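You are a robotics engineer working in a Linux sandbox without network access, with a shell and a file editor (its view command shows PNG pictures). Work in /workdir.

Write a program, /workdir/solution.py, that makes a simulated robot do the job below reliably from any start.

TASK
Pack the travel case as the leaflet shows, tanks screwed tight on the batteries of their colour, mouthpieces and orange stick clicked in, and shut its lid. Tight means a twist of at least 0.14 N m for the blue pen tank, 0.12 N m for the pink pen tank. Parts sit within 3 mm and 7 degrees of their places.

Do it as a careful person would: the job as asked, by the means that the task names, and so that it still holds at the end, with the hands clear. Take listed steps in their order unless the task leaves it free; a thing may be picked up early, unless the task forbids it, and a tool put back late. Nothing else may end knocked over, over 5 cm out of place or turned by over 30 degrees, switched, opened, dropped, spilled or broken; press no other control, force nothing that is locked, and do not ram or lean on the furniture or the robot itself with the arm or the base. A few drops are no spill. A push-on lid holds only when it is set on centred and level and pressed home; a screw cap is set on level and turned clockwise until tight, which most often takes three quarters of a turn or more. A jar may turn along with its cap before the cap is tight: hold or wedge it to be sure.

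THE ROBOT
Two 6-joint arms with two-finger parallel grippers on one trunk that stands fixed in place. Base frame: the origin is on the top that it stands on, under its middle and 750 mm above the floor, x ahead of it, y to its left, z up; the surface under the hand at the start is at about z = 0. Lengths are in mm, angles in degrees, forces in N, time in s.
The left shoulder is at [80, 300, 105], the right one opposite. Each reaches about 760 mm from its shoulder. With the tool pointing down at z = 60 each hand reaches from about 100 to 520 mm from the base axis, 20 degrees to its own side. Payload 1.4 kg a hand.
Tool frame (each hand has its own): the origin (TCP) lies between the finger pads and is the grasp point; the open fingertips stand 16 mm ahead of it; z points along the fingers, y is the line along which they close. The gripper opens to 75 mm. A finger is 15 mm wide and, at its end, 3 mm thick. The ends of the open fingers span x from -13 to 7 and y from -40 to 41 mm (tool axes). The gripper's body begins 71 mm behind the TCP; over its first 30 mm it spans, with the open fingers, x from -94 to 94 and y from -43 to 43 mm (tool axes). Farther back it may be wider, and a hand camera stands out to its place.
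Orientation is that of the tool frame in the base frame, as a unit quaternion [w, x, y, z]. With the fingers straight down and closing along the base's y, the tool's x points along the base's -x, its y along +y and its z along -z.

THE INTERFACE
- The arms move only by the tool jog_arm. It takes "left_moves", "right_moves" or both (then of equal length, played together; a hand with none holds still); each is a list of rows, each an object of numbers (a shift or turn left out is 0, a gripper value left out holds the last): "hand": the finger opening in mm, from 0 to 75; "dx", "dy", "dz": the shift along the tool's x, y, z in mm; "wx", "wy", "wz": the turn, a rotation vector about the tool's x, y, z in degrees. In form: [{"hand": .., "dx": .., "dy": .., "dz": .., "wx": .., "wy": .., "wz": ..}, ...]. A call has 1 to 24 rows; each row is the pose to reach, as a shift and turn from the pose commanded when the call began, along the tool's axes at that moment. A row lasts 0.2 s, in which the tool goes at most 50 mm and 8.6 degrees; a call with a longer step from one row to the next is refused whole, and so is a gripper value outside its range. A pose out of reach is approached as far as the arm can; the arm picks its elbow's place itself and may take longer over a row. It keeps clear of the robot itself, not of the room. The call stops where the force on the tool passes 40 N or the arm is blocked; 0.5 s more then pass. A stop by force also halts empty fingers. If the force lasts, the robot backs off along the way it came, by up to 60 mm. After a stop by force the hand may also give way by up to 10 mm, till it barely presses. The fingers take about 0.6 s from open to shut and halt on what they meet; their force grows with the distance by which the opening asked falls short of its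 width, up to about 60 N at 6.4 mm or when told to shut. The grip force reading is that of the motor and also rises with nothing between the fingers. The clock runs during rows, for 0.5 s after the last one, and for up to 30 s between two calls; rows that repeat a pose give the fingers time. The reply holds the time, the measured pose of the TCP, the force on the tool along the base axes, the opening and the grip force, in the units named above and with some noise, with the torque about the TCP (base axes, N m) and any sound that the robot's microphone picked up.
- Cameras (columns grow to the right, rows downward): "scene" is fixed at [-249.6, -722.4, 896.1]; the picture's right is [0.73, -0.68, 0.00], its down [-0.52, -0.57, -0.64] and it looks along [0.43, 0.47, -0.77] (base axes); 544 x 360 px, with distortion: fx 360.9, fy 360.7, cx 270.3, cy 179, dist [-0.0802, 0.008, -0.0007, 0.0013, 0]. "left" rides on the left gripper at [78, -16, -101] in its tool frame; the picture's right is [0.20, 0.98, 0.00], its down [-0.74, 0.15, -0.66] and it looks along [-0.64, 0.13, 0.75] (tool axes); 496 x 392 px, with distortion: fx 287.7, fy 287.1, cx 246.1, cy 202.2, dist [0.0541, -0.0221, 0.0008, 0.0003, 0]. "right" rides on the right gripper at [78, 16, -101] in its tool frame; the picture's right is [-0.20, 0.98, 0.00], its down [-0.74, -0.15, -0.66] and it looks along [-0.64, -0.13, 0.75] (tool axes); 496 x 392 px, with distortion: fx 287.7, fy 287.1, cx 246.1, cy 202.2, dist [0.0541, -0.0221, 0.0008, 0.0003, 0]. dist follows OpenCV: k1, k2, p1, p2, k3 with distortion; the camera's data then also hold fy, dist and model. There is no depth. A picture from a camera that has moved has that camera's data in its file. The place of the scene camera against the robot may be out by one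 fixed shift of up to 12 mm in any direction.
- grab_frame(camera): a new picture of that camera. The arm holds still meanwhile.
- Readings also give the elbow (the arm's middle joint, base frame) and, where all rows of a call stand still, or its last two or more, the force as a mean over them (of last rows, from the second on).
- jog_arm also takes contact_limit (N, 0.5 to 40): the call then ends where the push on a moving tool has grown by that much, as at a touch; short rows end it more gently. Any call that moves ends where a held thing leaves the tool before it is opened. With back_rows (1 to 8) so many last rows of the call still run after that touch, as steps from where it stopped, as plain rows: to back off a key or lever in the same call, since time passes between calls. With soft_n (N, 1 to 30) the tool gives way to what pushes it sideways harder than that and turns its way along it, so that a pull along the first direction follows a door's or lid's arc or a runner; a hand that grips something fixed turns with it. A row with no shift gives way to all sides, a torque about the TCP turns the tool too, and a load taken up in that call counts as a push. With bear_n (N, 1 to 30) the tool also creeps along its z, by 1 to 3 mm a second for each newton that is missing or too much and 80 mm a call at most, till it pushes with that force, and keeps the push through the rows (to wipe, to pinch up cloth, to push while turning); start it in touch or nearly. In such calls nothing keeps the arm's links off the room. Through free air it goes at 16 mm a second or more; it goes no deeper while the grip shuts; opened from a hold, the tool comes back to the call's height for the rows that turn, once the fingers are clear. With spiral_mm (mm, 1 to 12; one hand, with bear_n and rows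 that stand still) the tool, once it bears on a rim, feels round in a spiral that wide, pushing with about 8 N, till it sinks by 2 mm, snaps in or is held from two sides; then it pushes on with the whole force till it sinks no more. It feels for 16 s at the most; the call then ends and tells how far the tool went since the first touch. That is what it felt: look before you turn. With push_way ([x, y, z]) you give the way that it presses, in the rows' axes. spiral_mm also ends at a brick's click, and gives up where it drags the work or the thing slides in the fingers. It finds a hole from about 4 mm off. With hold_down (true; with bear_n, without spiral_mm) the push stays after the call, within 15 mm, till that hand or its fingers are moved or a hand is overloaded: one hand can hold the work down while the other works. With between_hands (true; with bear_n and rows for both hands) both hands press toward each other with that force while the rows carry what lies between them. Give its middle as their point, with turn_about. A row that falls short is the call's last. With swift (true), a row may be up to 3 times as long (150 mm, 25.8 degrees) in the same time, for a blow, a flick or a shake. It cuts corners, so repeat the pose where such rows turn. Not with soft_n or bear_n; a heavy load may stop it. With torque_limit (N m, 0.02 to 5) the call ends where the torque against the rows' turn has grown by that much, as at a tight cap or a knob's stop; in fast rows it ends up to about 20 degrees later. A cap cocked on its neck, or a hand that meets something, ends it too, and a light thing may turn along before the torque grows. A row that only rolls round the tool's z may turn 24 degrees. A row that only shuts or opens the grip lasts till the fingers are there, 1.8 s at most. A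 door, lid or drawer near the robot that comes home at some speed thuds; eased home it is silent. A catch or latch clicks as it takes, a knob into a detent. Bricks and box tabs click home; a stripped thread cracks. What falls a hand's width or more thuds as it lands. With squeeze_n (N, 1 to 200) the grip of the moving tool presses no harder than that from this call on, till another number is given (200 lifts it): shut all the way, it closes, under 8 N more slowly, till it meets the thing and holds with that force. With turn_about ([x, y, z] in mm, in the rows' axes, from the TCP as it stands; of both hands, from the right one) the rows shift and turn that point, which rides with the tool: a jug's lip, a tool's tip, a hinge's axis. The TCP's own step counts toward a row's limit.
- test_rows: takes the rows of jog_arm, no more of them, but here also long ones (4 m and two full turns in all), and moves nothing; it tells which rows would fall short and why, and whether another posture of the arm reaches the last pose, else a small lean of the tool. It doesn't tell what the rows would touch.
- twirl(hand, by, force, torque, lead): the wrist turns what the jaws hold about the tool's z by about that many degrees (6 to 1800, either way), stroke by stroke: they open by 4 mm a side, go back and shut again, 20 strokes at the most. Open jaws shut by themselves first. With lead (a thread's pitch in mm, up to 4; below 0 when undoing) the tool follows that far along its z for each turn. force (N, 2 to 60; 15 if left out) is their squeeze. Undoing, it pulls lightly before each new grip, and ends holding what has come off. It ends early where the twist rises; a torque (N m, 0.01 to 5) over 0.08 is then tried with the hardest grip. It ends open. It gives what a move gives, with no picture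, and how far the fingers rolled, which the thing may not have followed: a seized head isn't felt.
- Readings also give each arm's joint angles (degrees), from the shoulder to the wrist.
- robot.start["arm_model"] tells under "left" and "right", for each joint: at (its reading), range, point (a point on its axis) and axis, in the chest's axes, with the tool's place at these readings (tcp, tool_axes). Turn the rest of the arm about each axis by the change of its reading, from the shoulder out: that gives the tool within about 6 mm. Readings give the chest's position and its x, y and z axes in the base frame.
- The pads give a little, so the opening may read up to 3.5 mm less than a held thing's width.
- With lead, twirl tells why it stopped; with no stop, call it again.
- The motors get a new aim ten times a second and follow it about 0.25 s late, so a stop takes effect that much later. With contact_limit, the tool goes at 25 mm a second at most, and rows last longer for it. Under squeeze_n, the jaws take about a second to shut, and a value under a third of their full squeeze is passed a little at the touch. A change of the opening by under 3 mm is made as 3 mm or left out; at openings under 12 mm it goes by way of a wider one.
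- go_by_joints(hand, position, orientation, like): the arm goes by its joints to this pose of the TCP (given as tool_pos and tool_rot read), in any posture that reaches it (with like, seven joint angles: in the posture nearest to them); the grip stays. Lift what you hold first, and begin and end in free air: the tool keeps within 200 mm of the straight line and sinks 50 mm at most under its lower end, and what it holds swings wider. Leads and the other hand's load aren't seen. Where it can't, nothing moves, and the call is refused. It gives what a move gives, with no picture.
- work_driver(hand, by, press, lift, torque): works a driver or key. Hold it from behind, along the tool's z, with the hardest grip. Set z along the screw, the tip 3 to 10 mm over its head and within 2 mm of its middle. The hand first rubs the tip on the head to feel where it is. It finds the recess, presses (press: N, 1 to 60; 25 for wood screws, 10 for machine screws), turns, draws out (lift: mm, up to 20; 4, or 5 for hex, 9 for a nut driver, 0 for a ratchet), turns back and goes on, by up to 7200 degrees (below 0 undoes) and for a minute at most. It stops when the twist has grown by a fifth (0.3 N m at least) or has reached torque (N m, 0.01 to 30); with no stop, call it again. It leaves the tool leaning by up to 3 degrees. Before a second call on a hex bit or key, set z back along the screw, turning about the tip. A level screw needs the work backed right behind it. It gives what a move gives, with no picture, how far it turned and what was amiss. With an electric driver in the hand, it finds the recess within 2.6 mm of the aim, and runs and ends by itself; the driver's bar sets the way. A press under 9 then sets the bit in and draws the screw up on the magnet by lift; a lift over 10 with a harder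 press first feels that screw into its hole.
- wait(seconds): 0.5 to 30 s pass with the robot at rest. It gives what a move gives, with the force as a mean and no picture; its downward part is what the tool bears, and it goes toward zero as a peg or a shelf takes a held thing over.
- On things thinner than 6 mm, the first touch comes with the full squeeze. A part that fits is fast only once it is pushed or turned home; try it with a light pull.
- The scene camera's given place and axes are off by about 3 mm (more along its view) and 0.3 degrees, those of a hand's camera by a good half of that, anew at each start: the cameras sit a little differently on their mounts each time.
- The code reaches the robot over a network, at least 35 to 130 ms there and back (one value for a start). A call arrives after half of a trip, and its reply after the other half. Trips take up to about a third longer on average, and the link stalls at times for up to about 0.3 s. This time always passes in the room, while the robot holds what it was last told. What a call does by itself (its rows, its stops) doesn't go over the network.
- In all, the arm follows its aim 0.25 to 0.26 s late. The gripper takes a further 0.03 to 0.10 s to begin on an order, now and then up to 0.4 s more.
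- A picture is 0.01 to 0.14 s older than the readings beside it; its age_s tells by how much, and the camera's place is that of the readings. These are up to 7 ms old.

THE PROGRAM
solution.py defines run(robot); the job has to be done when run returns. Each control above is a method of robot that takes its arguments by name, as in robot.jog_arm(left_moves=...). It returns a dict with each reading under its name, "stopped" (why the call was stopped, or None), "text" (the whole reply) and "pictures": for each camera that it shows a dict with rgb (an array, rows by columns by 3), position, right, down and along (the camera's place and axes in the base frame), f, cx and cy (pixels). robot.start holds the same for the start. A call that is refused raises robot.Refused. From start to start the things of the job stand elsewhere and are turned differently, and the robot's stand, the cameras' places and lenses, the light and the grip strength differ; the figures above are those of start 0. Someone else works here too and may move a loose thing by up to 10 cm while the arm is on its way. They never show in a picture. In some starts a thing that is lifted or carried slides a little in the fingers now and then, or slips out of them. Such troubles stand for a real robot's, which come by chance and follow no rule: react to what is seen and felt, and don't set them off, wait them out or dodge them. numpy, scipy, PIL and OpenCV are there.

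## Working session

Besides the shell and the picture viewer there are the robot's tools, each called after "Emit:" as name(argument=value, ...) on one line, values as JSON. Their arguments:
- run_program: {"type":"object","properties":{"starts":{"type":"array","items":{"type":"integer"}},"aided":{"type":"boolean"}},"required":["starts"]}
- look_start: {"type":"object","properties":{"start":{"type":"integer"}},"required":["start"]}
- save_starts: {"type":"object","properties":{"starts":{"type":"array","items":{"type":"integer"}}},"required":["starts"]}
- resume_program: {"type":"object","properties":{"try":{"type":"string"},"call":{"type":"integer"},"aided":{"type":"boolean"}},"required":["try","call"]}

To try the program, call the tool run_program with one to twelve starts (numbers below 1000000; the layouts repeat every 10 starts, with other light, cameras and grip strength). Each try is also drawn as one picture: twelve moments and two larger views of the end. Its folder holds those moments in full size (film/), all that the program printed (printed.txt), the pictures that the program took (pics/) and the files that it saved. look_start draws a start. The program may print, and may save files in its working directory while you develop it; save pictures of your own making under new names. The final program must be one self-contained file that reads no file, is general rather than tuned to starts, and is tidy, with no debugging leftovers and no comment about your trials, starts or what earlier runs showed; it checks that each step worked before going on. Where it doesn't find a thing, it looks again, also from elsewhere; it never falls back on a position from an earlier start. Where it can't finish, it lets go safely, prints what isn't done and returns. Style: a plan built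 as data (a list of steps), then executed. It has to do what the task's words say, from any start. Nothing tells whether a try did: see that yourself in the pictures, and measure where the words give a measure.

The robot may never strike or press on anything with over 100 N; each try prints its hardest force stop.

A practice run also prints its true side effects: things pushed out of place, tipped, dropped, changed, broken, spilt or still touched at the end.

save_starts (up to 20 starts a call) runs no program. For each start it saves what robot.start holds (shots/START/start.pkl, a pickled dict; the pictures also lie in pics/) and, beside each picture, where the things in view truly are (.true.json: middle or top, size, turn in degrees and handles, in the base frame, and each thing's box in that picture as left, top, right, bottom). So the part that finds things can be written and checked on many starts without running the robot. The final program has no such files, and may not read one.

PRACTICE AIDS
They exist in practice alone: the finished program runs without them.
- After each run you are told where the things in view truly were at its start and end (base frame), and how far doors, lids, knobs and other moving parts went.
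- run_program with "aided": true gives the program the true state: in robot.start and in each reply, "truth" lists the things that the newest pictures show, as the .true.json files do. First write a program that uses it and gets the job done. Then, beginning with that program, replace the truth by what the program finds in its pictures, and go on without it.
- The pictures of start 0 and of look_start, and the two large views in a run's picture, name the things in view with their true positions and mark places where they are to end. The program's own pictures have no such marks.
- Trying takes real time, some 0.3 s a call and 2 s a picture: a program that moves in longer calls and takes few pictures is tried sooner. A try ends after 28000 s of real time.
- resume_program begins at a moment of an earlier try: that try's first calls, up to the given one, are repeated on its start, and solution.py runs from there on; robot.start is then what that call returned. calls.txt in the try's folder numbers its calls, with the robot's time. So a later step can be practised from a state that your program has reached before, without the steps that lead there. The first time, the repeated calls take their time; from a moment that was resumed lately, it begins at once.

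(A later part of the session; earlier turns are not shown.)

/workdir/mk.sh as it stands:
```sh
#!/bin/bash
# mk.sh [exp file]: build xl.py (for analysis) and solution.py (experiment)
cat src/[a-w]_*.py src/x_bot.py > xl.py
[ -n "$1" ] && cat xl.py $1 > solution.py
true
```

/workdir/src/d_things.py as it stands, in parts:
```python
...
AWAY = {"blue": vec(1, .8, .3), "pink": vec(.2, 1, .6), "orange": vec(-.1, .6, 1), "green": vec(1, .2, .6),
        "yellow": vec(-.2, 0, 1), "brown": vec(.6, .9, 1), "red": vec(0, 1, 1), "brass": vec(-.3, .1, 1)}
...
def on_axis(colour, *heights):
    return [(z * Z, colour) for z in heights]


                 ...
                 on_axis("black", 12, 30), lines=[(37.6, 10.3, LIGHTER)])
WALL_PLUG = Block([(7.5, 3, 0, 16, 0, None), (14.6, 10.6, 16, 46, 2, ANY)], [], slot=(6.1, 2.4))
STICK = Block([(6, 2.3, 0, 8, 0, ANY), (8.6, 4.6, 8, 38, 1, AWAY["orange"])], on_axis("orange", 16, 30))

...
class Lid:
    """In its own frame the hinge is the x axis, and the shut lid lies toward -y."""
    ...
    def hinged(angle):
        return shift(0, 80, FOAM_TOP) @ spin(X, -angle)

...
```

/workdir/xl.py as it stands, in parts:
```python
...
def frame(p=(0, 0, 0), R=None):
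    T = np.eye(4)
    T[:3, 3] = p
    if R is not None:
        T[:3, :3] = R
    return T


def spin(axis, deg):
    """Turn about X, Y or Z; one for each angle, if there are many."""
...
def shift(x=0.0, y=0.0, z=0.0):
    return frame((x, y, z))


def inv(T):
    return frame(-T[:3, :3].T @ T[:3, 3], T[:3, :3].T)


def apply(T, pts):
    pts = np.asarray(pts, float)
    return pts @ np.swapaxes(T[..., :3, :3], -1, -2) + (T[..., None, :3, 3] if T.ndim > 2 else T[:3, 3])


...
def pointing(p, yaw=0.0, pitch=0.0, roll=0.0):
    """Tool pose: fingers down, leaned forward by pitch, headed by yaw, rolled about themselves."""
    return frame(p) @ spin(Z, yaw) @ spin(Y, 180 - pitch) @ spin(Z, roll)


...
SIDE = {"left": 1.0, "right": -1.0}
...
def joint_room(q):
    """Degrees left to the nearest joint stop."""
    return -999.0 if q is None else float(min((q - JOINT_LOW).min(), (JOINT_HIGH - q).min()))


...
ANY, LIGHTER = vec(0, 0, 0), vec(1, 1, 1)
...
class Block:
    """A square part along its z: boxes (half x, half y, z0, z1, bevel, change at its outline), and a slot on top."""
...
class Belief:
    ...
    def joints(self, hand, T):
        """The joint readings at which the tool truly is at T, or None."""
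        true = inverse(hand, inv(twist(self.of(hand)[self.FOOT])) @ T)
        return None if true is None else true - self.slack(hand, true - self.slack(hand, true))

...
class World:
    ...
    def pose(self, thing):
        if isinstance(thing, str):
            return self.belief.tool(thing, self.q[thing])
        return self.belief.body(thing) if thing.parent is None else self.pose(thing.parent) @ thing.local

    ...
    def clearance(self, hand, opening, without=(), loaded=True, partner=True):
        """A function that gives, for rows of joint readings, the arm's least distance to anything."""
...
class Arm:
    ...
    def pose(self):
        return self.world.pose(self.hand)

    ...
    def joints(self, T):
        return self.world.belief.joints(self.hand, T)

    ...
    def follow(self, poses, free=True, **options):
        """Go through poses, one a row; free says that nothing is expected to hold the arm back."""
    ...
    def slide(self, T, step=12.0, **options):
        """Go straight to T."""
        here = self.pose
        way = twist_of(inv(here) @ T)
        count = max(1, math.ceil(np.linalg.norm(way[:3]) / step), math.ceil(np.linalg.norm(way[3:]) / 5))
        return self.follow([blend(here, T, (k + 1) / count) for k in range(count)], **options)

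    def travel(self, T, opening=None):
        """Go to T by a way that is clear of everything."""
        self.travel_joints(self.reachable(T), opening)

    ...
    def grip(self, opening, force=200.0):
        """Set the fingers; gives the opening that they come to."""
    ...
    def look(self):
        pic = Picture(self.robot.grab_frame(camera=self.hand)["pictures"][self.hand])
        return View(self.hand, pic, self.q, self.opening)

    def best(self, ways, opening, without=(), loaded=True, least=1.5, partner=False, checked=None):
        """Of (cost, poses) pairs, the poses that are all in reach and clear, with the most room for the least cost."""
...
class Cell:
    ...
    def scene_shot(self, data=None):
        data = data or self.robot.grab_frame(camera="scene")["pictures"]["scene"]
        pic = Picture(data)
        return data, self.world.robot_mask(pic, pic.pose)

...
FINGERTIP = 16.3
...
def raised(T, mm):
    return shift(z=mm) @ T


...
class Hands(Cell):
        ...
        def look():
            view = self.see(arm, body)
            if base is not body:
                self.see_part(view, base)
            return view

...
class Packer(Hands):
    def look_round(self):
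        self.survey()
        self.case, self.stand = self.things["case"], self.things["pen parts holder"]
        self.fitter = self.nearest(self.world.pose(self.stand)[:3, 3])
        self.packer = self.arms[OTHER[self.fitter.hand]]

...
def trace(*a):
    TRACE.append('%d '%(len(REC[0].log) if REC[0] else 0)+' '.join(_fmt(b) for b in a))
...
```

```bash
cd /workdir; cat src/i_find.py src/e_search.py src/f_belief.py src/c_shapes.py
```

```text
# ---------------------------------------------------------------- finding the case and the holders

class Cell:
    """The robot and what it knows of its table."""

    def __init__(self, robot):
        self.robot, self.world = robot, World(robot.start)
        self.things = self.world.things
        self.arms = {hand: Arm(robot, self.world, hand) for hand in SIDE}

    def nearest(self, p):
        return min(self.arms.values(), key=lambda arm: arm.distance(p))

    def lift_blind(self, arm):
        """Rise and draw in from where the hand stands, over whatever may be on the table."""
        here = arm.pose[:3, 3]
        heading = arm.heading(here)
        inward = min(0.0, 300 - arm.distance(here)) * vec(math.cos(math.radians(heading)), math.sin(math.radians(heading)), 0)
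        for share, z, pitch in ((0, 175, 10), (0.5, 240, 25), (1, 320, 45)):
            T = pointing((here + share * inward) * vec(1, 1, 0) + max(z, here[2]) * Z, heading, pitch)
            if joint_room(arm.joints(T)) > 0:
                arm.slide(T, 30)

    def swing(self, arm, heading):
        goal = np.r_[-SIDE[arm.hand] * heading, arm.q[1:]]
        way = np.linspace(inverse(arm.hand, arm.aim), goal, 2 + int(abs(goal[0] - arm.q[0]) / 5))
        arm.play(list(forward(arm.hand, way[1:])))

    def scene_guesses(self, shots):
        """Likely places of each body, from scene pictures patched together where the arms hide them."""
        data, hidden = shots[-1]
        rgb = np.asarray(data["rgb"], np.float32)
        for older, mask in shots[-2::-1]:
            both = (mask + hidden) == 0
            gain = np.median(rgb[both], 0) / np.median(np.asarray(older["rgb"])[both], 0)
            rgb = np.where((hidden > mask)[..., None], older["rgb"] * gain, rgb)
            hidden = np.minimum(hidden, mask)
        pic = Picture(dict(data, rgb=rgb))
        return {body: search(pic, pic.pose, hidden, self.world.spots(body), (230, 0), (300, 800)) for body in self.world.bodies}

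    def scene_shot(self, data=None):
        data = data or self.robot.grab_frame(camera="scene")["pictures"]["scene"]
        pic = Picture(data)
        return data, self.world.robot_mask(pic, pic.pose)

    def overlook(self, arm, T, half, distance, margin, roll=None, seed=0):
        """Take a picture of a level patch (pose T, half sizes) from about that distance, keeping a margin to everything."""
        rng, belief = np.random.default_rng(seed), self.world.belief
        q = rng.uniform((-50, -55, 60, 20, 50, -105), (50, 60, 160, 84, 130, 105), (30000, 6))
        q[:, 0] -= SIDE[arm.hand] * arm.heading(T[:3, 3])
        q = q[(np.abs(q[:, 1:4].sum(1) - 155) < 40) & (q[:, 0] > -130) & (q[:, 0] < 150)]
        cameras = belief.tool(arm.hand, q) @ belief.mount(arm.hand)
        patch = apply(T, [(a * half[0], b * half[1], 20) for a in (-1, -0.35, 0.35, 1) for b in (-1, -0.35, 0.35, 1)])
        sights = patch - cameras[:, None, :3, 3]
        far = np.linalg.norm(sights, axis=2)
        u, v, w = np.moveaxis(sights @ cameras[:, :3, :3], 2, 0)
        shown = (np.abs(u) < 0.75 * w) & (v > -0.62 * w) & (v < (-0.15 + 0.35 * (np.abs(u) < 0.25 * w)) * w)
        merit = shown.mean(1) - 0.8 * np.abs(np.log(far.mean(1) / distance)) - 0.8 * (sights[..., 2] / far).mean(1)
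        if roll is not None:
            merit -= np.abs(q[:, 5] - roll) / 120 + np.abs(q[:, 1:4].sum(1) - 180) / 80 + np.abs(q[:, 4] - 90) / 150
        q = q[np.argsort(-merit)[:400]]
        opening = arm.opening if self.world.family(arm.hand) else 75
        q = q[self.world.clearance(arm.hand, opening)(q) > margin]
        if not len(q):
            raise Trouble(f"the {arm.hand} camera can't get over {np.round(T[:3, 3])}")
        arm.travel_joints(q[0], opening if opening == 75 else None, margin)
        return arm.look()

    def sight(self, view, body, span=130):
        """Pin a body down in a picture: where it is believed to be, or else anywhere near; tells whether it worked."""
        world, belief = self.world, self.world.belief
        fit = world.fit_body(view, body)
        if not (fit.share > 0.42 and fit.count > 15 and fit.surprise < 6):
            before = belief.x.copy(), belief.P.copy()
            belief.put(body, belief.of(body), 60, 30)
            camera, spots = world.camera(view), world.spots(body)
            guesses = search(view.pic, camera, world.hand_mask(view), spots, belief.of(body), (span, span))
            fit = world.fit_body(view, body, [guess[1:] for guess in guesses])
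            trace("wide", body.name, fit.share, fit.count, fit.surprise)
            if not (fit.share > 0.42 and fit.count > 60 and fit.surprise < 6):
                belief.x, belief.P = before
                return False
        fit.take()
        trace("sight", body.name, fit.share, fit.count, fit.surprise, belief.of(body))
        return True

    def survey(self):
        world = self.world
        shots = [self.scene_shot(self.robot.start["pictures"]["scene"])]
        for arm in self.arms.values():
            self.lift_blind(arm)
        for heading in (50, -5):
            for arm in self.arms.values():
                self.swing(arm, heading * SIDE[arm.hand])
            shots.append(self.scene_shot())
        guesses = self.scene_guesses(shots)
        for body in world.bodies:
            trace("guess", body.name, guesses[body][0], guesses[body][1][0])
            world.belief.put(body, guesses[body][0][1:], 12, 3)
        for body in world.bodies:
            p = world.pose(body)[:3, 3]
            for arm in sorted(self.arms.values(), key=lambda arm: arm.distance(p)):
                if arm is self.nearest(p) or arm.distance(p) < 480:
                    for distance, margin, roll in ((300, 50, None), (220, 35, 60), (220, 25, -60)):
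                        view = self.overlook(arm, world.pose(body), (90, 65), distance, margin, roll)
                        f = world.fit_fingers(view)
                        trace("fingers", arm.hand, f.share, f.count, world.belief.of(arm.hand)[24:27])
                        if not self.sight(view, body):
                            raise Trouble(f"{body.name} not seen")
                    self.park(arm)

    def park(self, arm):
        heading = 15 * SIDE[arm.hand]
        T = pointing(vec(60, 300 * SIDE[arm.hand], 290) + apply(spin(Z, heading), 210 * X), heading, 40)
        if np.linalg.norm((T - arm.pose)[:3, 3]) > 20:
            arm.travel(T)


# ---------------------------------------------------------------- finding a body anywhere in a picture

GRID = 3.0


def likeness(pic):
    """For each colour's name, a picture of how like it each pixel is, from 0 to 1."""
    logs = np.log(pic.smooth + 10)
    small = cv2.resize(logs, None, fx=1 / 8, fy=1 / 8, interpolation=cv2.INTER_AREA)
    light = small.mean(2)
    cast = np.median((small - light[..., None])[light > np.percentile(light, 70)], 0)
    white = cv2.GaussianBlur(cv2.dilate(light, np.ones((13, 13), np.uint8)), (0, 0), 4)
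    dark = cv2.resize(white, (pic.width, pic.height)) - logs.mean(2)
    tint = logs - cast - logs.mean(2, keepdims=True)
    strength = np.linalg.norm(tint, axis=2)
    maps = {"black": (dark - 0.6) / 0.4 - 4 * np.maximum(strength - 0.15, 0), "white": (0.6 - dark) / 0.3,
            "foam": np.minimum((tint[..., 2] - tint[..., 0]) / 0.06, np.minimum((0.25 - strength) / 0.1, (1.1 - dark) / 0.3))}
    for name, hue in HUE.items():
        along = tint @ unit(hue)
        maps[name] = (along - 1.3 * np.sqrt(np.maximum(strength ** 2 - along ** 2, 0)) - 0.04) / 0.14
    return {name: np.clip(m, 0, 1).astype(np.float32) for name, m in maps.items()}


def search(pic, camera, hidden, spots, middle, half, count=3):
    """The places (score, x, y, yaw) near middle at which a body's coloured spots suit the picture best."""
    pad = int(max(np.linalg.norm(p[:2]) for p, _ in spots) / GRID) + 2
    xs, ys = (middle[k] + GRID * np.arange(-int(half[k] / GRID) - pad, int(half[k] / GRID) + pad) for k in range(2))
    ground = np.stack(np.meshgrid(xs, ys, [0.0], indexing="ij"), -1)[:, :, 0]
    maps, views, layers = likeness(pic), {}, []
    for p, colour in spots:
        z = round(p[2] / 2) * 2
        if (z, colour) not in views:
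            pts = apply(inv(camera), ground + z * Z)
            uv = pic.pixels(pts)
            seen = (pic.frames(pts) & (pic.sample(uv, hidden) < 0.5)).astype(np.float32)
            like = pic.sample(uv, maps[colour]) * seen
            if colour in HUE and colour != "lining":
                like = cv2.dilate(like, np.ones((2, 2), np.uint8)) - 1.5 * cv2.blur(like, (17, 17))
            elif colour == "black":
                like = like - 0.7 * cv2.blur(like, (21, 21))
            views[z, colour] = (np.maximum(like, 0) - 0.3) * seen
        layers.append(views[z, colour])
    n, m = len(xs) - 2 * pad, len(ys) - 2 * pad
    best, heading = np.full((n, m), -np.inf, np.float32), np.zeros((n, m))
    for yaw in range(0, 360, 2):
        score = np.zeros((n, m), np.float32)
        for layer, (i, j, _) in zip(layers, np.rint(apply(spin(Z, yaw), [p for p, _ in spots]) / GRID).astype(int) + pad):
            score += layer[i:i + n, j:j + m]
        heading[score > best] = yaw
        np.maximum(best, score, out=best)
    found = []
    for _ in range(count):
        i, j = np.unravel_index(best.argmax(), best.shape)
        found.append((best[i, j] / len(spots), xs[i + pad], ys[j + pad], heading[i, j]))
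        best[max(i - 8, 0):i + 9, max(j - 8, 0):j + 9] = -np.inf
    return found


# ---------------------------------------------------------------- where the hands and the bodies truly are

class Belief:
    """A Kalman filter over each arm's errors and the place (x, y, yaw) of each body on the table."""

    OFFSET, SAG, PLAY, FOOT, CAMERA = (slice(6 * k, 6 * k + 6) for k in range(5))
    PLAY_SIGMA = vec(0.12, 0.08, 0.08, 0.12, 0.15, 0.25)
    ARM_SIGMA = np.r_[2.5, 2.0, 2.0, 3.5, 2.5, 2.5, 0.01, 0.15, 0.25, 0.7, 1.0, 0.01, PLAY_SIGMA,
                      1.5, 1.5, 1.5, 0.3, 0.3, 0.3, 1.5, 1.5, 2.2, 0.15, 0.15, 0.15]
    FIT_FLOOR = np.diag(np.square([0.08, 0.08, 0.08, 0.06, 0.06, 0.06]))

    def __init__(self, bodies):
        self.slots = {hand: np.arange(30) + 30 * k for k, hand in enumerate(SIDE)}
        self.slots.update({body: np.arange(3) + 60 + 3 * k for k, body in enumerate(bodies)})
        self.x = np.zeros(60 + 3 * len(bodies))
        self.P = np.diag(np.square(np.r_[self.ARM_SIGMA, self.ARM_SIGMA, np.ones(3 * len(bodies))]))

    def of(self, key, x=None):
        return (self.x if x is None else x)[self.slots[key]]

    def slack(self, hand, q, x=None):
        """True joint angles less those that are read."""
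        e = self.of(hand, x)
        return e[self.OFFSET] + e[self.SAG] * weight_torques(hand, q) + e[self.PLAY]

    def links(self, hand, q, x=None):
        foot = twist(self.of(hand, x)[self.FOOT])
        return [foot @ T for T in links(hand, q + self.slack(hand, q, x))]

    def tool(self, hand, q, x=None):
        return self.links(hand, q, x)[-1]

    def mount(self, hand, x=None):
        return MOUNT[hand] @ twist(self.of(hand, x)[self.CAMERA])

    def body(self, body, x=None):
        px, py, yaw = self.of(body, x)
        return shift(px, py) @ spin(Z, yaw)

    def joints(self, hand, T):
        """The joint readings at which the tool truly is at T, or None."""
        true = inverse(hand, inv(twist(self.of(hand)[self.FOOT])) @ T)
        return None if true is None else true - self.slack(hand, true - self.slack(hand, true))

    def put(self, body, place, mm, deg):
        k = self.slots[body]
        self.x[k], self.P[k, :], self.P[:, k] = place, 0, 0
        self.doubt(body, mm, deg)

    def doubt(self, body, mm, deg):
        k = self.slots[body]
        self.P[k, k] += np.square([mm, mm, deg])

    def stir(self, hand, travel):
        """A joint that moves takes up its play anew."""
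        k, keep = self.slots[hand][self.PLAY], 0.3 + 0.65 * np.exp(-np.abs(travel) / 2)
        self.x[k] *= keep
        self.P[k, :] *= keep[:, None]
        self.P[:, k] *= keep
        self.P[k, k] += (1 - keep ** 2) * self.PLAY_SIGMA ** 2

    def expect(self, model, keys, floor=FIT_FLOOR, x=None):
        """The pose that model(x) gives, its slopes, and its covariance."""
        x = self.x if x is None else x
        pose, H = model(x), np.zeros((6, len(x)))
        for k in np.concatenate([self.slots[key] for key in keys]):
            H[:, k] = twist_of(inv(pose) @ model(x + 0.01 * np.eye(len(x))[k])) / 0.01
        return pose, H, H @ self.P @ H.T + floor

    def learn(self, model, keys, fit, floor=FIT_FLOOR):
        """Take in a fit that was made with what expect gave as its prior."""
        x = self.x
        for _ in range(3):
            pose, H, S = self.expect(model, keys, floor, x)
            gain = self.P @ H.T @ np.linalg.inv(S)
            miss = twist_of(inv(pose) @ fit.pose)
            x = self.x + gain @ (miss + H @ (x - self.x))
            if np.abs(miss).max() < 1:
                break
        P = self.P - gain @ (S - np.linalg.inv(np.linalg.inv(S) + fit.info)) @ gain.T
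        self.x, self.P = x, (P + P.T) / 2


# ---------------------------------------------------------------- shapes

class Solid:
    """A convex body, kept as its corners and its bounding planes."""

    def __init__(self, corners, planes=None):
        self.corners = np.asarray(corners, float)
        if planes is None:
            planes = np.unique(ConvexHull(self.corners).equations.round(5), axis=0)
        self.planes = planes

    def at(self, T):
        normals = self.planes[:, :3] @ T[:3, :3].T
        return Solid(apply(T, self.corners), np.c_[normals, self.planes[:, 3] - normals @ T[:3, 3]])

    def gap(self, pts):
        """A lower bound of the distance to each point; below zero inside."""
        return (pts @ self.planes[:, :3].T + self.planes[:, 3]).max(-1)

    def hides(self, pts, eye, grow):
        near = pts @ self.planes[:, :3].T + self.planes[:, 3] - grow
        far = self.planes[:, :3] @ eye + self.planes[:, 3] - grow
        cut = near / np.where(np.abs(near - far) < 1e-9, 1e-9, near - far)
        enter = np.where(near > 0, cut, 0).max(1)
        leave = np.where(far > 0, cut, 1).min(1)
        return (enter < leave) & ~((near > 0) & (far > 0)).any(1)


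def box(x, y, z):
    return Solid([(a, b, c) for a in x for b in y for c in z])


def drum(z0, z1, r0, r1):
    a = np.arange(12) * np.pi / 6
    return Solid(np.vstack([np.c_[r * np.cos(a), r * np.sin(a), 0 * a + z] for r, z in ((r0, z0), (r1, z1))]))


def unhidden(E, eye, solids, grow):
    for solid in solids:
        E = E[~solid.hides(E[:, :3], eye, grow)]
    return E


NO_EDGES = np.zeros((0, 13))
ANY, LIGHTER = vec(0, 0, 0), vec(1, 1, 1)


class Round:
    """A turned part along its z: sections (z0, z1, r0, r1, change at its outline), lines round it, and a bore on top."""

    def __init__(self, sections, spots, lines=(), bore=None):
        self.sections, self.spots, self.lines, self.bore = sections, spots, lines, bore
        self.length, self.thickness = sections[-1][1], 2 * max(s[2] for s in sections)
        self.solids = [drum(*s[:4]) for s in sections]
        profile = [(0, 0, None)]
        for z0, z1, r0, r1, change in sections:
            profile += [(r0, z0, change)] * (abs(r0 - profile[-1][0]) > 0.5) + [(r1, z1, change)]
        profile.append((0, self.length, None))
        normals = [unit((b[1] - a[1], a[0] - b[0])) for a, b in zip(profile, profile[1:])]
        self.corners = [(r, z, change, m, n) for (r, z, change), m, n in zip(profile[1:], normals, normals[1:])
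                        if change is not None and m[0] * n[1] - m[1] * n[0] > 0.05]

    def outline(self, eye):
        far, way = max(math.hypot(eye[0], eye[1]), 1e-6), math.atan2(eye[1], eye[0])
        found, step = [NO_EDGES], 1.2 * np.linalg.norm(eye) / far

        def ring(r, z):
            E = round_edge(z * Z, r, ANY, round(12 + 3.5 * r))
            return E, np.c_[E[:, 6:9] @ eye - r, np.full(len(E), eye[2] - z)]

        for z0, z1, r0, r1, change in self.sections:
            tangent = (r0 + (r1 - r0) / (z1 - z0) * (eye[2] - z0)) / far
            if change is not None and abs(tangent) < 0.95 and z1 - z0 > 1.5 * step:
                for a in (way - math.acos(tangent), way + math.acos(tangent)):
                    out = vec(math.cos(a), math.sin(a), 0)
                    found.append(straight_edge(r0 * out + z0 * Z, r1 * out + z1 * Z, out, change, step, step / 2, 1.0))
        for r, z, change, m, n in self.corners:
            E, sight = ring(r, z)
            E[:, 6:9], E[:, 9:12] = E[:, 6:9] * (m + n)[0] + Z * (m + n)[1], change
            found.append(E[(sight @ m > 0) != (sight @ n > 0)])
        for z, r, change in self.lines:
            E, sight = ring(r, z)
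            E[:, 6:9], E[:, 9:12] = Z, change
            found.append(E[sight[:, 0] > 0.3 * np.linalg.norm(sight, axis=1)])
        if self.bore and eye[2] > self.length:
            found.append(round_edge(self.length * Z, self.bore, ANY, 14))
        return unhidden(np.vstack(found), eye, self.solids, -0.25)


def slab_outline(eye, half_x, half_y, z0, z1, change, bevel=0.0, step=1.5):
    """The edges of an upright box that stand against what lies behind it."""
    half, middle = vec(half_x, half_y, (z1 - z0) / 2), Z * (z0 + z1) / 2
    found = [NO_EDGES]
    for k in range(3):
        i, j = (k + 1) % 3, (k + 2) % 3
        for a in (-1, 1):
            for b in (-1, 1):
                if (a * (eye - middle)[i] > half[i]) == (b * (eye - middle)[j] > half[j]):
                    continue
                along, corner = np.eye(3)[k], np.eye(3)[i] * a + np.eye(3)[j] * b
                centre = middle + corner * (half - bevel)
                out = unit(np.cross(along, eye - centre))
                out = out if out @ corner > 0 else -out
                run = along * (half[k] - bevel)
                found.append(straight_edge(centre + out * bevel - run, centre + out * bevel + run, out, change, step))
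    return np.vstack(found)


def rim_edges(corners, z, change, step=2.5):
    """The sides of a flat outline whose corners run counter-clockwise."""
    pts = [vec(x, y, z) for x, y in corners]
    return np.vstack([straight_edge(a, b, np.cross(unit(b - a), Z), change, step)
                      for a, b in zip(pts, pts[1:] + pts[:1]) if np.linalg.norm(b - a) > 2.4])


def oblong(x, y, half_x, half_y):
    return [(x - half_x, y - half_y), (x + half_x, y - half_y), (x + half_x, y + half_y), (x - half_x, y + half_y)]


class Block:
    """A square part along its z: boxes (half x, half y, z0, z1, bevel, change at its outline), and a slot on top."""

    def __init__(self, boxes, spots, slot=None):
        self.boxes, self.spots, self.slot = boxes, spots, slot
        self.length, self.thickness = boxes[-1][3], 2 * max(b[1] for b in boxes)
        self.solids = [box((-x, x), (-y, y), (z0, z1)) for x, y, z0, z1, _, _ in boxes]

    def outline(self, eye):
        found = [NO_EDGES]
        for i, (x, y, z0, z1, bevel, change) in enumerate(self.boxes):
            if change is not None:
                E = slab_outline(eye, x, y, z0, z1, change, bevel)
                found.append(unhidden(E, eye, self.solids[:i] + self.solids[i + 1:], 0.3))
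        if self.slot and eye[2] > self.length:
            found.append(rim_edges(oblong(0, 0, *self.slot), self.length, LIGHTER, 1.2))
        return np.vstack(found)


# ---------------------------------------------------------------- the hand as its own camera sees it

def finger_solids(opening):
    found = []
    for s in (-1, 1):
        def corners(*pts):
            return Solid([(x, s * (opening / 2 + t), z) for x, t, z in pts])
        kink = [(5.9, 0, -11), (5.9, 7.5, -11), (-31, 0, -11), (-31, 7.5, -11)]
        found += [corners((5.5, 0, 16.3), (5.5, 2.9, 16.3), (-7.5, 0, 16), (-7.5, 2.5, 16), *kink),
                  corners((6, 1, -56), (6, 26, -56), (-72, 1, -56), (-72, 26, -56), *kink)]
    return found


def finger_edges(opening, eye):
    found = []
    for s in (-1, 1):
        def side(a, b, outward, step, trim):
            a, b = (vec(x, s * (opening / 2 + t), z) for x, t, z in (a, b))
            found.append(straight_edge(a, b, outward, LIGHTER, step, trim))
        tip_in, tip_out, kink, heel = (5.52, 0.08, 16.26), (5.52, 2.87, 16.26), (5.85, 7.48, -11.22), (-7.72, -0.32, 14.65)
        side(tip_out, kink, s * Y, 3, 3)
        side(kink, (5.74, 21.31, -44), s * Y, 2.2, 4)
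        side(tip_in, tip_out, Z, 0.9, 0.85)
        if opening / 2 - s * eye[1] > 6:
            side(tip_in, heel, -s * Y, 2.2, 2.6)
            side(heel, (-51.91, 2.36, -35), -s * Y, 4, 8)
    return np.vstack(found)


RAIL = box((-95, 10), (-90, 90), (-76, -53))
```

```bash
cd /workdir; cat src/b_vis.py | sed -n 1,170p; cat an.py; cat fake.py; grep -n "^def \|^[A-Z_]* =" src/a_kin.py
```

```text
# ---------------------------------------------------------------- pictures and edge fitting

class Picture:
    """One picture with its lens, and the camera's pose as the robot reads it."""

    def __init__(self, data):
        self.rgb = np.asarray(data["rgb"], np.float32)
        self.height, self.width = self.rgb.shape[:2]
        self.f = vec(data["f"], data.get("fy", data["f"]))
        self.c = vec(data["cx"], data["cy"])
        self.dist = np.asarray(data.get("dist", np.zeros(5)), float)
        axes = np.array([data["right"], data["down"], data["along"]], float).T
        self.pose = frame(data["position"], Rotation.from_matrix(axes).as_matrix())
        self.smooth = cv2.GaussianBlur(self.rgb, (0, 0), 0.6)

    def pixels(self, pts):
        """Pixels of points in the camera's frame."""
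        depth = np.maximum(pts[..., 2], 1.0)
        x, y = np.clip(pts[..., 0] / depth, -1.4, 1.4), np.clip(pts[..., 1] / depth, -1.4, 1.4)
        k1, k2, p1, p2, k3 = self.dist
        r2 = np.minimum(x * x + y * y, 1.6)
        k = 1 + r2 * (k1 + r2 * (k2 + r2 * k3))
        return np.stack([x * k + 2 * p1 * x * y + p2 * (r2 + 2 * x * x),
                         y * k + p1 * (r2 + 2 * y * y) + 2 * p2 * x * y], -1) * self.f + self.c

    def rays(self, uv):
        K = np.array([[self.f[0], 0, self.c[0]], [0, self.f[1], self.c[1]], [0, 0, 1]])
        xy = cv2.undistortPoints(np.asarray(uv, float).reshape(-1, 1, 2), K, self.dist).reshape(-1, 2)
        return np.c_[xy, np.ones(len(xy))]

    def sample(self, uv, image=None):
        flat = uv.reshape(-1, 2).astype(np.float32)
        pad = -len(flat) % 1000
        flat = np.vstack([flat, np.zeros((pad, 2), np.float32)]).reshape(-1, 1000, 2)
        image = self.smooth if image is None else image
        out = cv2.remap(image, flat, None, cv2.INTER_LINEAR, borderMode=cv2.BORDER_REPLICATE)
        return out.reshape(-1, *image.shape[2:])[:uv.size // 2].reshape(uv.shape[:-1] + image.shape[2:])

    def frames(self, pts):
        """Which points of the camera's frame lie inside the picture."""
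        uv = self.pixels(pts)
        return (pts[..., 2] > 20) & (uv > 3).all(-1) & (uv[..., 0] < self.width - 4) & (uv[..., 1] < self.height - 4)


def edges(points, along, outward, change, slack=0.0):
    """Edge samples as rows: point, direction, the way out of the shape, the colour's change on that way, slack in pixels."""
    points = np.atleast_2d(points)
    return np.hstack([points] + [np.broadcast_to(a, points.shape) for a in (along, outward, change)] + [0 * points[:, :1] + slack])


def straight_edge(a, b, outward, change, step=2.5, trim=1.0, slack=0.0):
    a, b = np.asarray(a, float), np.asarray(b, float)
    length = np.linalg.norm(b - a)
    s = np.linspace(trim, length - trim, max(2, round(length / step)))
    return edges(a + np.outer(s, (b - a) / length), (b - a) / length, outward, change, slack)


def round_edge(centre, radius, change, count=24):
    a = np.arange(count) * 2 * np.pi / count
    out = np.c_[np.cos(a), np.sin(a), 0 * a]
    return edges(np.asarray(centre) + radius * out, np.cross(Z, out), out, change)


def moved(T, E):
    R = T[:3, :3].T
    return np.hstack([apply(T, E[:, :3]), E[:, 3:6] @ R, E[:, 6:9] @ R, E[:, 9:]])


def edge_normals(pic, E):
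    """Pixels of edge samples in the camera's frame, and their outward normals in the picture."""
    uv = pic.pixels(E[:, :3])
    t = pic.pixels(E[:, :3] + 0.1 * E[:, 3:6]) - uv
    n = np.c_[-t[:, 1], t[:, 0]] / (np.linalg.norm(t, axis=1, keepdims=True) + 1e-12)
    side = np.sum((pic.pixels(E[:, :3] + 0.1 * E[:, 6:9]) - uv) * n, 1)
    return uv, n * np.where(side < 0, -1.0, 1.0)[:, None]


def edge_response(pic, uv, n, change, reach):
    """For each sample, how well the picture shows its change of colour at each half pixel along the normal."""
    s = np.arange(-reach - 1, reach + 1.01, 0.5)
    across, along = uv[:, None] + n[:, None] * s[None, :, None], n[:, None, ::-1] * vec(1, -1)
    colours = sum(pic.sample(across + k * along) for k in (-1.2, 0, 1.2)) / 3
    step = colours[:, 4:] - colours[:, :-4]
    size = np.linalg.norm(change, axis=1)
    known = size > 0
    way = change / np.maximum(size, 1e-9)[:, None]
    slope = np.where(known[:, None], np.einsum("nkc,nc->nk", step, way), np.linalg.norm(step, axis=2))
    light = np.maximum(colours[:, 4:], colours[:, :-4]).max(2) + 15
    return s[2:-2], slope, slope / light


def find_edges(pic, E, reach, least=0.04):
    """The picture's edge points that match edge samples given in the camera's frame."""
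    uv, n = edge_normals(pic, E)
    s, slope, contrast = edge_response(pic, uv, n, E[:, 9:12], reach)
    peak = (slope[:, 1:-1] >= slope[:, :-2]) & (slope[:, 1:-1] > slope[:, 2:]) & (contrast[:, 1:-1] > least)
    merit = peak * np.sqrt(np.clip(contrast[:, 1:-1], 0, 0.5)) * np.exp(-0.5 * (s[1:-1] / (0.7 * reach)) ** 2)
    k, rows = merit.argmax(1) + 1, np.arange(len(E))
    a, b, c = slope[rows, k - 1], slope[rows, k], slope[rows, k + 1]
    found = merit.max(1) > 0
    offset = s[k] + 0.25 * np.clip((a - c) / np.minimum(a - 2 * b + c, -1e-6), -1, 1)
    return uv + n * offset[:, None], n, found * np.clip(contrast[rows, k] / 0.25, 0, 1)


class Fit:
    """A body's pose in the camera's frame, what the picture tells of it (in the body's axes), and the share of edges met."""

    def __init__(self, pose, info, share, count):
        self.pose, self.info, self.share, self.count = pose, info, share, count


def fit_pose(pic, outline, start, prior_info, prior=None, reaches=(8, 5, 3, 2, 2)):
    """Move a body from start till its outline(pose) lies on the picture's edges, held near prior by prior_info."""
    pose, prior = start, start if prior is None else prior
    info, share, count = np.zeros((6, 6)), 0.0, 0
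    nudges = [twist(0.01 * e) for e in np.eye(6)]
    for reach in reaches:
        E = outline(pose)
        if len(E) < 6:
            return Fit(pose, np.zeros((6, 6)), 0.0, 0)
        target, n, weight = find_edges(pic, moved(pose, E), reach)
        for scale in (0.5 * reach, 0.35 * reach, 0.25 * reach):
            uv = pic.pixels(apply(pose, E[:, :3]))
            J = np.array([np.sum((pic.pixels(apply(pose @ D, E[:, :3])) - uv) * n, 1) / 0.01 for D in nudges]).T
            miss = np.sum((target - uv) * n, 1)
            w = weight / (1 + (miss / (scale + 2 * E[:, 12])) ** 2) ** 2 / (EDGE_NOISE + E[:, 12] / 2) ** 2
            info = J.T @ (J * w[:, None])
            pull = prior_info @ twist_of(inv(prior) @ pose)
            pose = pose @ twist(np.linalg.solve(info + prior_info, J.T @ (w * miss) - pull))
        met = (weight > 0) & (np.abs(miss) < 0.8 + E[:, 12])
        share, count = float(met.mean()), int(met.sum())
    return Fit(pose, info, share, count)


def sweep(pic, hidden, E, pose, mm, deg, count=3):
    """Poses, up to so far from pose in its own plane, at which the picture best bears the edges out."""
    E = E[::1 + len(E) // 250]
    _, n = edge_normals(pic, moved(pose, E))
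    step = max(2.5 * np.median(apply(pose, E[:, :3])[:, 2]) / pic.f[0], mm / 14)
    grid = np.arange(-mm, mm + step / 2, step)
    moves = np.array([(x, y, yaw) for yaw in np.linspace(-deg, deg, 1 + 2 * round(deg / 2.5)) for x in grid for y in grid])
    poses = spin(Z, moves[:, 2])
    poses[:, :2, 3] = moves[:, :2]
    uv = pic.pixels(apply(pose @ poses, E[:, :3]))
    soft = cv2.GaussianBlur(pic.rgb, (0, 0), 1.2)
    inner, outer = pic.sample(uv - 2 * n, soft), pic.sample(uv + 2 * n, soft)
    size = np.linalg.norm(E[:, 9:12], axis=1)
    slope = np.where(size > 0, np.sum((outer - inner) * E[:, 9:12], 2) / np.maximum(size, 1e-9), np.linalg.norm(outer - inner, axis=2))
    support = np.clip(slope / (np.maximum(inner, outer).max(2) + 15) / 0.15, 0, 1) * (pic.sample(uv, hidden) < 0.5)
    score, found = support.mean(1), []
    for _ in range(count):
        found.append(pose @ poses[score.argmax()])
        score[np.abs(moves[:, :2] - moves[score.argmax(), :2]).max(1) < 2.5 * step] = 0
    return found


def loose(*sigmas):
    return np.diag(1.0 / np.square(np.asarray(sigmas, float)))


EDGE_NOISE = 0.7
from ld import *
class Run:
    def __init__(s,n,start=None):
        s.d=glob.glob(f'runs/{int(n):03d}_*'+('' if start is None else f'start{start}'))[0]; s.st,s.log=pickle.load(open(s.d+'/log.pkl','rb'))
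        s.pics=[i for i,e in enumerate(s.log) if e[0]=='grab_frame' and e[1]['camera']!='scene']
    def world(s,i):
        w=World(s.st); S=s.log[i][3]; w.belief.x=S['x'].copy(); w.belief.P=S['P'].astype(float); w.q=dict(S['q']); w.opening=dict(S['opening'])
        for n,(p,l,*m) in S['things'].items():
            if n in w.things: w.things[n].parent=w.things.get(p,p); w.things[n].local=l; w.things[n].seat,w.things[n].untouched=m or (l,True)
        h=s.log[i][1]['camera']; return w,View(h,Picture(s.log[i][2]['pictures'][h]),w.q[h],w.opening[h])
    def rgb(s,i): return s.log[i][2]['pictures'][s.log[i][1]['camera']]['rgb']
def overlay(view,fits,sc=2,crop=None,gamma=.75):
    "fits: list of camera-frame edge arrays; green = matched, red = not"
    im=cv2.resize((255*(view.pic.rgb/255)**gamma).astype(np.uint8),None,fx=sc,fy=sc,interpolation=cv2.INTER_CUBIC)
    for E in fits:
        if not len(E): continue
        uv=view.pic.pixels(E[:,:3]); t,n,w=find_edges(view.pic,E,2); ok=(w>0)&(np.abs(np.sum((t-uv)*n,1))<.8)
        for p,o in zip(uv,ok):
            x,y=np.rint((p+.5)*sc-.5).astype(int); im[max(y,0):y+1+(sc>2),max(x,0):x+1+(sc>2)]=(0,255,0) if o else (255,0,0)
    if crop: im=im[crop[1]*sc:crop[3]*sc,crop[0]*sc:crop[2]*sc]
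    return im
def edges_of(w,view,thing,pose=None):
    pose=inv(w.camera(view))@w.pose(thing) if pose is None else pose
    return moved(pose,w.outline(view,w.family(thing))(pose))
# dry run of solution.py: perfect arm; vision is stubbed with the truth
import pickle,sys,time,numpy as np
g={'__name__':'sol'}; exec(compile(open('solution.py').read(),'solution.py','exec'),g); globals().update({k:v for k,v in g.items() if not k.startswith('__')})
TR=pickle.load(open('truth.pkl','rb')); NM={'case':'case','pen parts holder':'stand','refill holder':'tray'}
class Fake:
    Refused=ValueError
    def __init__(s,i):
        s.start=pickle.load(open(f'shots/{i}/start.pkl','rb')); s.T={h:rdpose(s.start,h) for h in SIDE}; s.w={h:75. for h in SIDE}; s.t=0; s.n=0; s.p=0
    def reply(s):
        r={'heard':'snap','stopped':None,'text':'','clock':s.t}; s.n+=1
        for h in SIDE:
            x,y,z,w=Rotation.from_matrix(s.T[h][:3,:3]).as_quat()
            r.update({h+'_tool_pos':list(s.T[h][:3,3]),h+'_tool_rot':[w,x,y,z],h+'_gripper_width':s.w[h],h+'_force':[0,0,0],h+'_wrist_torque':[0,0,0],h+'_finger_force':0,h+'_joint angles':list(np.insert(inverse(h,s.T[h]),2,0))})
        return r
    def jog_arm(s,**k):
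        for h in SIDE:
            rows=k.get(h+'_moves',[]); T0=s.T[h]; assert len(rows)<=24
            for r in rows:
                T=T0@twist([r.get(a,0) for a in('dx','dy','dz','wx','wy','wz')]); d=twist_of(inv(s.T[h])@T)
                assert np.linalg.norm(d[:3])<=50 and (np.linalg.norm(d[3:])<=8.6 or np.linalg.norm(d[3:5])<.01 and abs(d[5])<=24),d
                assert joint_room(inverse(h,T))>-.5,(h,inverse(h,T)); s.T[h]=T; s.t+=.2
                if 'hand' in r: s.w[h]=max(r['hand'],getattr(s,'width',0)) if r['hand']<3 else r['hand']
        s.t+=.5; return s.reply()
    def wait(s,**k): return s.reply()
    twirl=wait
    def go_by_joints(s,hand,position,orientation):
        w,x,y,z=orientation; s.T[hand]=frame(position,Rotation.from_quat([x,y,z,w]).as_matrix()); return s.reply()
    def grab_frame(s,camera): s.p+=1; return {'pictures':s.start['pictures']}
class F:
    share=1;count=200;surprise=0
    def take(s): pass
def fit_part(self,view,part,local,*a,**k): f=F(); f.local=local; return f
g['TIGHT']=-1; F.miss=np.zeros(6); World.fit_offered=lambda *a:F(); World.fit_fingers=lambda *a:F(); World.fit_body=lambda *a:F(); World.fit_part=fit_part
for i in map(int,sys.argv[1:]):
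    Cell.scene_guesses=lambda self,shots:{b:[(1,*TR[i%10][NM[b.name]])]*3 for b in self.world.bodies}
    f=Fake(i); t=time.time(); del TRACE[:]; run(f); print(i,'calls',f.n,'pics',f.p,'robot s %.0f'%f.t,'cpu %.1f'%(time.time()-t))
14:def vec(*a):
18:def unit(v):
22:def turn(w):
27:def turn_of(R):
32:def frame(p=(0, 0, 0), R=None):
40:def spin(axis, deg):
51:def shift(x=0.0, y=0.0, z=0.0):
55:def inv(T):
59:def apply(T, pts):
64:def twist(v):
68:def twist_of(T):
72:def blend(A, B, f):
76:def wrap(deg):
80:def yaw_of(T):
84:def pointing(p, yaw=0.0, pitch=0.0, roll=0.0):
91:SIDE = {"left": 1.0, "right": -1.0}
92:OTHER = {"left": "right", "right": "left"}
93:JOINT_REACH = vec(5, 6, 6, 4, 3, 2)
94:JOINT_LOW = vec(-148, -88, 2, -88, 2, -118)
95:JOINT_HIGH = vec(173, 118, 175, 88, 178, 118)
97:HAND = vec(44.0, 0.0, 166.0)
98:MOUNT = {hand: shift(77.7, -16.1 * s, -100.7) @ spin(Z, 168.3 * s) @ spin(Y, 41.03) @ spin(Z, -90) for hand, s in SIDE.items()}
99:LINK_WEIGHTS = ((1, 13, (0, 0, 132)), (2, 10, (-50, 0, 120)), (3, 4.5, (-20, 0, 60)), (4, 4, (0, 0, 10)), (5, 7, (0, 0, 70)))
102:def links(hand, q):
118:def forward(hand, q):
122:def weight_torques(hand, q):
135:def inverse(hand, T):
157:def joint_room(q):
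```

```bash
cd /workdir; python3 - <<'E'
import re
p='src/d_things.py'; s=open(p).read()
s=s.replace("WALL_PLUG = Block([(7.5, 3, 0, 16, 0, None), (14.6, 10.6, 16, 46, 2, ANY)], [], slot=(6.1, 2.4))","WALL_PLUG = Block([(7.5, 3, 0, 15.7, 0, None), (15, 10.9, 15.7, 46, 3.1, ANY)], [], slot=(6.1, 2.4))")
s=s.replace("STICK = Block([(6, 2.3, 0, 8, 0, ANY), (8.6, 4.6, 8, 38, 1, AWAY[\"orange\"])], on_axis(\"orange\", 16, 30))","STICK = Block([(6, 2.3, 0, 10, 0, ANY), (8.75, 4.5, 10, 38, 1.5, AWAY[\"orange\"])], on_axis(\"orange\", 16, 30))")
open(p,'w').write(s)
E
cat > exp/e11.py <<'E'

def experiment(robot):
    c=Packer(robot); robot.world=w=c.world; T=c.things
    c.look_round()
    arm=c.packer; case=c.case; lid=T['lid']
    def tool(angle,x,flip):
        p=apply(Lid.hinged(angle),(x,-122,34))
        return w.pose(case)@shift(p[0],p[1]-37.5,p[2])@spin(Z,flip)@spin(Y,180)@shift(z=-FINGERTIP)
    ways=[(0,[tool(a,x,f) for a in (122,100,80,60)]) for x in (-70,70) for f in (0,180)]
    P=arm.best(ways,75,[lid]); trace(P[0][:3,3])
    L=inv(w.pose(case))@P[0]; x=L[0,3]; f=0 if L[1,1]>0 else 180
    s=SIDE[arm.hand]
    up=None
    for lean in (10,20,30):
        for ax in (X,-X,Y,-Y):
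            U=raised(P[0],45)@spin(ax,lean)
            if up is None and joint_room(arm.joints(U))>2: up=U
    arm.travel(up,75); arm.look(); c.scene_shot()
    arm.slide(P[0],8); arm.look(); c.scene_shot()
    last=122
    for a in (100,85,70,60):
        r=arm.follow([tool(b,x,f) for b in np.linspace(last,a,12)[1:]],free=False); last=a
        trace(a,w.force[arm.hand],r.get('truth'))
        arm.look(); c.scene_shot()
E
./mk.sh exp/e11.py; python3 fake.py 0 2 7; rm -f log.pkl state_*.pkl
```

```text
0 calls 37 pics 26 robot s 119 cpu 4.5
line 1732, in run | line 1755, in experiment TypeError: 'NoneType' object is not subscriptable
2 calls 30 pics 14 robot s 87 cpu 4.0
line 1732, in run | line 1755, in experiment TypeError: 'NoneType' object is not subscriptable
7 calls 31 pics 14 robot s 96 cpu 4.1
```

Emit:
run_program(starts=[0], aided=true)

```text
start 0: the program ran to its end; ended at 135 s after 49 calls; force stops 0; side effects: none; picture: runs/021_start0/film.png
truly, at the start (base frame, mm): travel case middle [213.0, -240.0, 11.0], turned -87.0 degrees; blue pen battery middle [207.0, 108.0, 41.0], turned -92.0 degrees; pink pen battery middle [205.0, 58.0, 41.0], turned -92.0 degrees; white wall plug middle [192.0, -17.0, 27.0], turned 178.0 degrees; short car plug middle [132.0, -492.0, 21.0], turned -178.0 degrees; tobacco refill middle [231.0, -511.0, 27.0], turned -88.0 degrees; brass pen coil middle [179.0, -421.0, 18.0], turned -88.0 degrees; menthol refill middle [227.0, -420.0, 27.0], turned -88.0 degrees; brass pen coil middle [180.0, -467.0, 18.0], turned -88.0 degrees; vanilla refill middle [229.0, -465.0, 27.0], turned -88.0 degrees; brass pen coil middle [182.0, -513.0, 18.0], turned -88.0 degrees; cherry refill middle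 [233.0, -557.0, 27.0], turned -88.0 degrees; brass pen coil middle [184.0, -559.0, 18.0], turned -88.0 degrees; blue pen tank middle [158.0, 60.0, 31.0], turned -92.0 degrees; pink pen tank middle [160.0, 110.0, 31.0], turned -92.0 degrees; orange charging stick middle [117.0, -14.0, 29.0], turned 178.0 degrees
truly, at the end (base frame, mm): travel case middle [213.0, -240.0, 11.0], turned -87.0 degrees; blue pen battery middle [207.0, 108.0, 41.0], turned -92.0 degrees; pink pen battery middle [205.0, 58.0, 41.0], turned -92.0 degrees; white wall plug middle [192.0, -17.0, 27.0], turned 178.0 degrees; short car plug middle [132.0, -492.0, 21.0], turned -178.0 degrees; tobacco refill middle [231.0, -511.0, 27.0], turned -88.0 degrees; brass pen coil middle [179.0, -421.0, 18.0], turned -88.0 degrees; menthol refill middle [227.0, -420.0, 27.0], turned -88.0 degrees; brass pen coil middle [180.0, -467.0, 18.0], turned -88.0 degrees; vanilla refill middle [229.0, -465.0, 27.0], turned -88.0 degrees; brass pen coil middle [182.0, -513.0, 18.0], turned -88.0 degrees; cherry refill middle [233.0, -557.0, 27.0], turned -88.0 degrees; brass pen coil middle [184.0, -559.0, 18.0], turned -88.0 degrees; blue pen tank middle [158.0, 60.0, 31.0], turned -92.0 degrees; black mouthpiece middle [112.0, 111.0, 24.0], turned -92.0 degrees; pink pen tank middle [160.0, 110.0, 31.0], turned -92.0 degrees
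truly, parts that move: travel case lid turns from 0 (shut) to 112 (open) degrees: 112 at the start, 112 to 112 on the way, 112 at the end
line 1732, in run | line 1755, in experiment TypeError: 'NoneType' object is not subscriptable
```

```bash
cd /workdir; cat > exp/e11.py <<'E'

def experiment(robot):
    c=Packer(robot); robot.world=w=c.world; T=c.things
    c.look_round()
    case=c.case; lid=T['lid']
    def tool(angle,x,R,off=0):
        p=apply(w.pose(case)@Lid.hinged(angle),(x,-140,36+off))
        return frame(p,R)@shift(z=-FINGERTIP)
    best=(-1e9,)
    for arm in c.arms.values():
        cl={}
        for a in (112,90,60):
            lid.local=Lid.hinged(a); cl[a]=w.clearance(arm.hand,0,partner=False)
        lid.local=Lid.hinged(112)
        for x,yaw,pitch,roll in itertools.product((-80,0,80),range(0,360,30),(15,30,45,60,75),range(-90,91,45)):
            R=pointing((0,0,0),yaw,pitch,roll)[:3,:3]
            Q=[arm.joints(tool(a,x,R,15)) for a in cl]
            room=min(map(joint_room,Q))
            if room>4:
                g=min(cl[a](q)[0] for a,q in zip(cl,Q))
                if min(room,15)+3*min(g,12)>best[0]: best=(min(room,15)+3*min(g,12),arm,x,R,room,g,yaw,pitch,roll)
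    _,arm,x,R,*info=best; trace(arm.hand,x,info); print(arm.hand,x,info)
    arm.grip(0,20)
    arm.travel(tool(112,x,R,20)); arm.look(); c.scene_shot()
    last=118
    for a in (100,88,76,64,50):
        r=arm.follow([tool(b,x,R) for b in np.linspace(last,a,12)[1:]],free=False); last=a
        trace(a,w.force[arm.hand],[t for t in r.get('truth',[]) if 'case' in str(t)][:1])
        arm.look(); c.scene_shot()
E
./mk.sh exp/e11.py; python3 fake.py 0 2 7; rm -f log.pkl state_*.pkl
```

```text
left -80 [36.98279189007387, np.float64(5.8101043701171875), 270, 75, -90]
0 calls 40 pics 26 robot s 123 cpu 7.1
right -80 [29.076629405128273, np.float64(11.075637817382812), 60, 60, -90]
 1732, in run | line 1769, in experiment | line 1146, in travel | line 1162, in travel_joints | line 1119, in play | line 1108, in call | line 1722, in f | File "/workdir/fake.py", line 21, in jog_arm AssertionError: ('right', array([ -54.  ,  -39.37,  105.1 ,  156.46,   58.05, -106.92]))
2 calls 32 pics 14 robot s 91 cpu 12.0
right 0 [14.528883190614295, np.float64(8.904937744140625), 60, 75, -45]
7 calls 40 pics 26 robot s 121 cpu 15.4
```

Emit:
run_program(starts=[0], aided=true)

```text
start 0: the program ran to its end; ended at 156 s after 68 calls; force stops 0; side effects: none; picture: runs/022_start0/film.png
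truly, at the start (base frame, mm): travel case middle [213.0, -240.0, 11.0], turned -87.0 degrees; blue pen battery middle [207.0, 108.0, 41.0], turned -92.0 degrees; pink pen battery middle [205.0, 58.0, 41.0], turned -92.0 degrees; white wall plug middle [192.0, -17.0, 27.0], turned 178.0 degrees; short car plug middle [132.0, -492.0, 21.0], turned -178.0 degrees; tobacco refill middle [231.0, -511.0, 27.0], turned -88.0 degrees; brass pen coil middle [179.0, -421.0, 18.0], turned -88.0 degrees; menthol refill middle [227.0, -420.0, 27.0], turned -88.0 degrees; brass pen coil middle [180.0, -467.0, 18.0], turned -88.0 degrees; vanilla refill middle [229.0, -465.0, 27.0], turned -88.0 degrees; brass pen coil middle [182.0, -513.0, 18.0], turned -88.0 degrees; cherry refill middle [233.0, -557.0, 27.0], turned -88.0 degrees; brass pen coil middle [184.0, -559.0, 18.0], turned -88.0 degrees; blue pen tank middle [158.0, 60.0, 31.0], turned -92.0 degrees; pink pen tank middle [160.0, 110.0, 31.0], turned -92.0 degrees; orange charging stick middle [117.0, -14.0, 29.0], turned 178.0 degrees
truly, at the end (base frame, mm): travel case middle [213.0, -240.0, 11.0], turned -87.0 degrees; white wall plug middle [192.0, -17.0, 27.0], turned 178.0 degrees; short car plug middle [132.0, -492.0, 21.0], turned -178.0 degrees; tobacco refill middle [231.0, -511.0, 27.0], turned -88.0 degrees; brass pen coil middle [179.0, -421.0, 18.0], turned -88.0 degrees; menthol refill middle [227.0, -420.0, 27.0], turned -88.0 degrees; brass pen coil middle [180.0, -467.0, 18.0], turned -88.0 degrees; vanilla refill middle [229.0, -465.0, 27.0], turned -88.0 degrees; brass pen coil middle [182.0, -513.0, 18.0], turned -88.0 degrees; cherry refill middle [233.0, -557.0, 27.0], turned -88.0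 degrees; brass pen coil middle [184.0, -559.0, 18.0], turned -88.0 degrees; travel case lid middle [249.0, -238.0, 94.0], turned to 40.1 degrees (shut 0.0, open 112.0); pen parts holder middle [159.0, 39.0, 10.0], turned -92.0 degrees; refill holder middle [182.0, -490.0, 7.0], turned -88.0 degrees; travel case leaflet middle [522.0, 99.0, 133.0], turned -92.0 degrees; green towel middle [513.0, -532.0, 22.0], its own corners [[531.0, -416.0, 1.0], [486.0, -510.0, 1.0], [531.0, -682.0, 1.0], [633.0, -566.0, 1.0]], 22% lying open
truly, parts that move: travel case lid turns from 0 (shut) to 112 (open) degrees: 112 at the start, 40.1 to 112 on the way, 40.1 at the end
left -80 [35.57878791825085, np.float64(5.776519775390625), 270, 75, -90]
```

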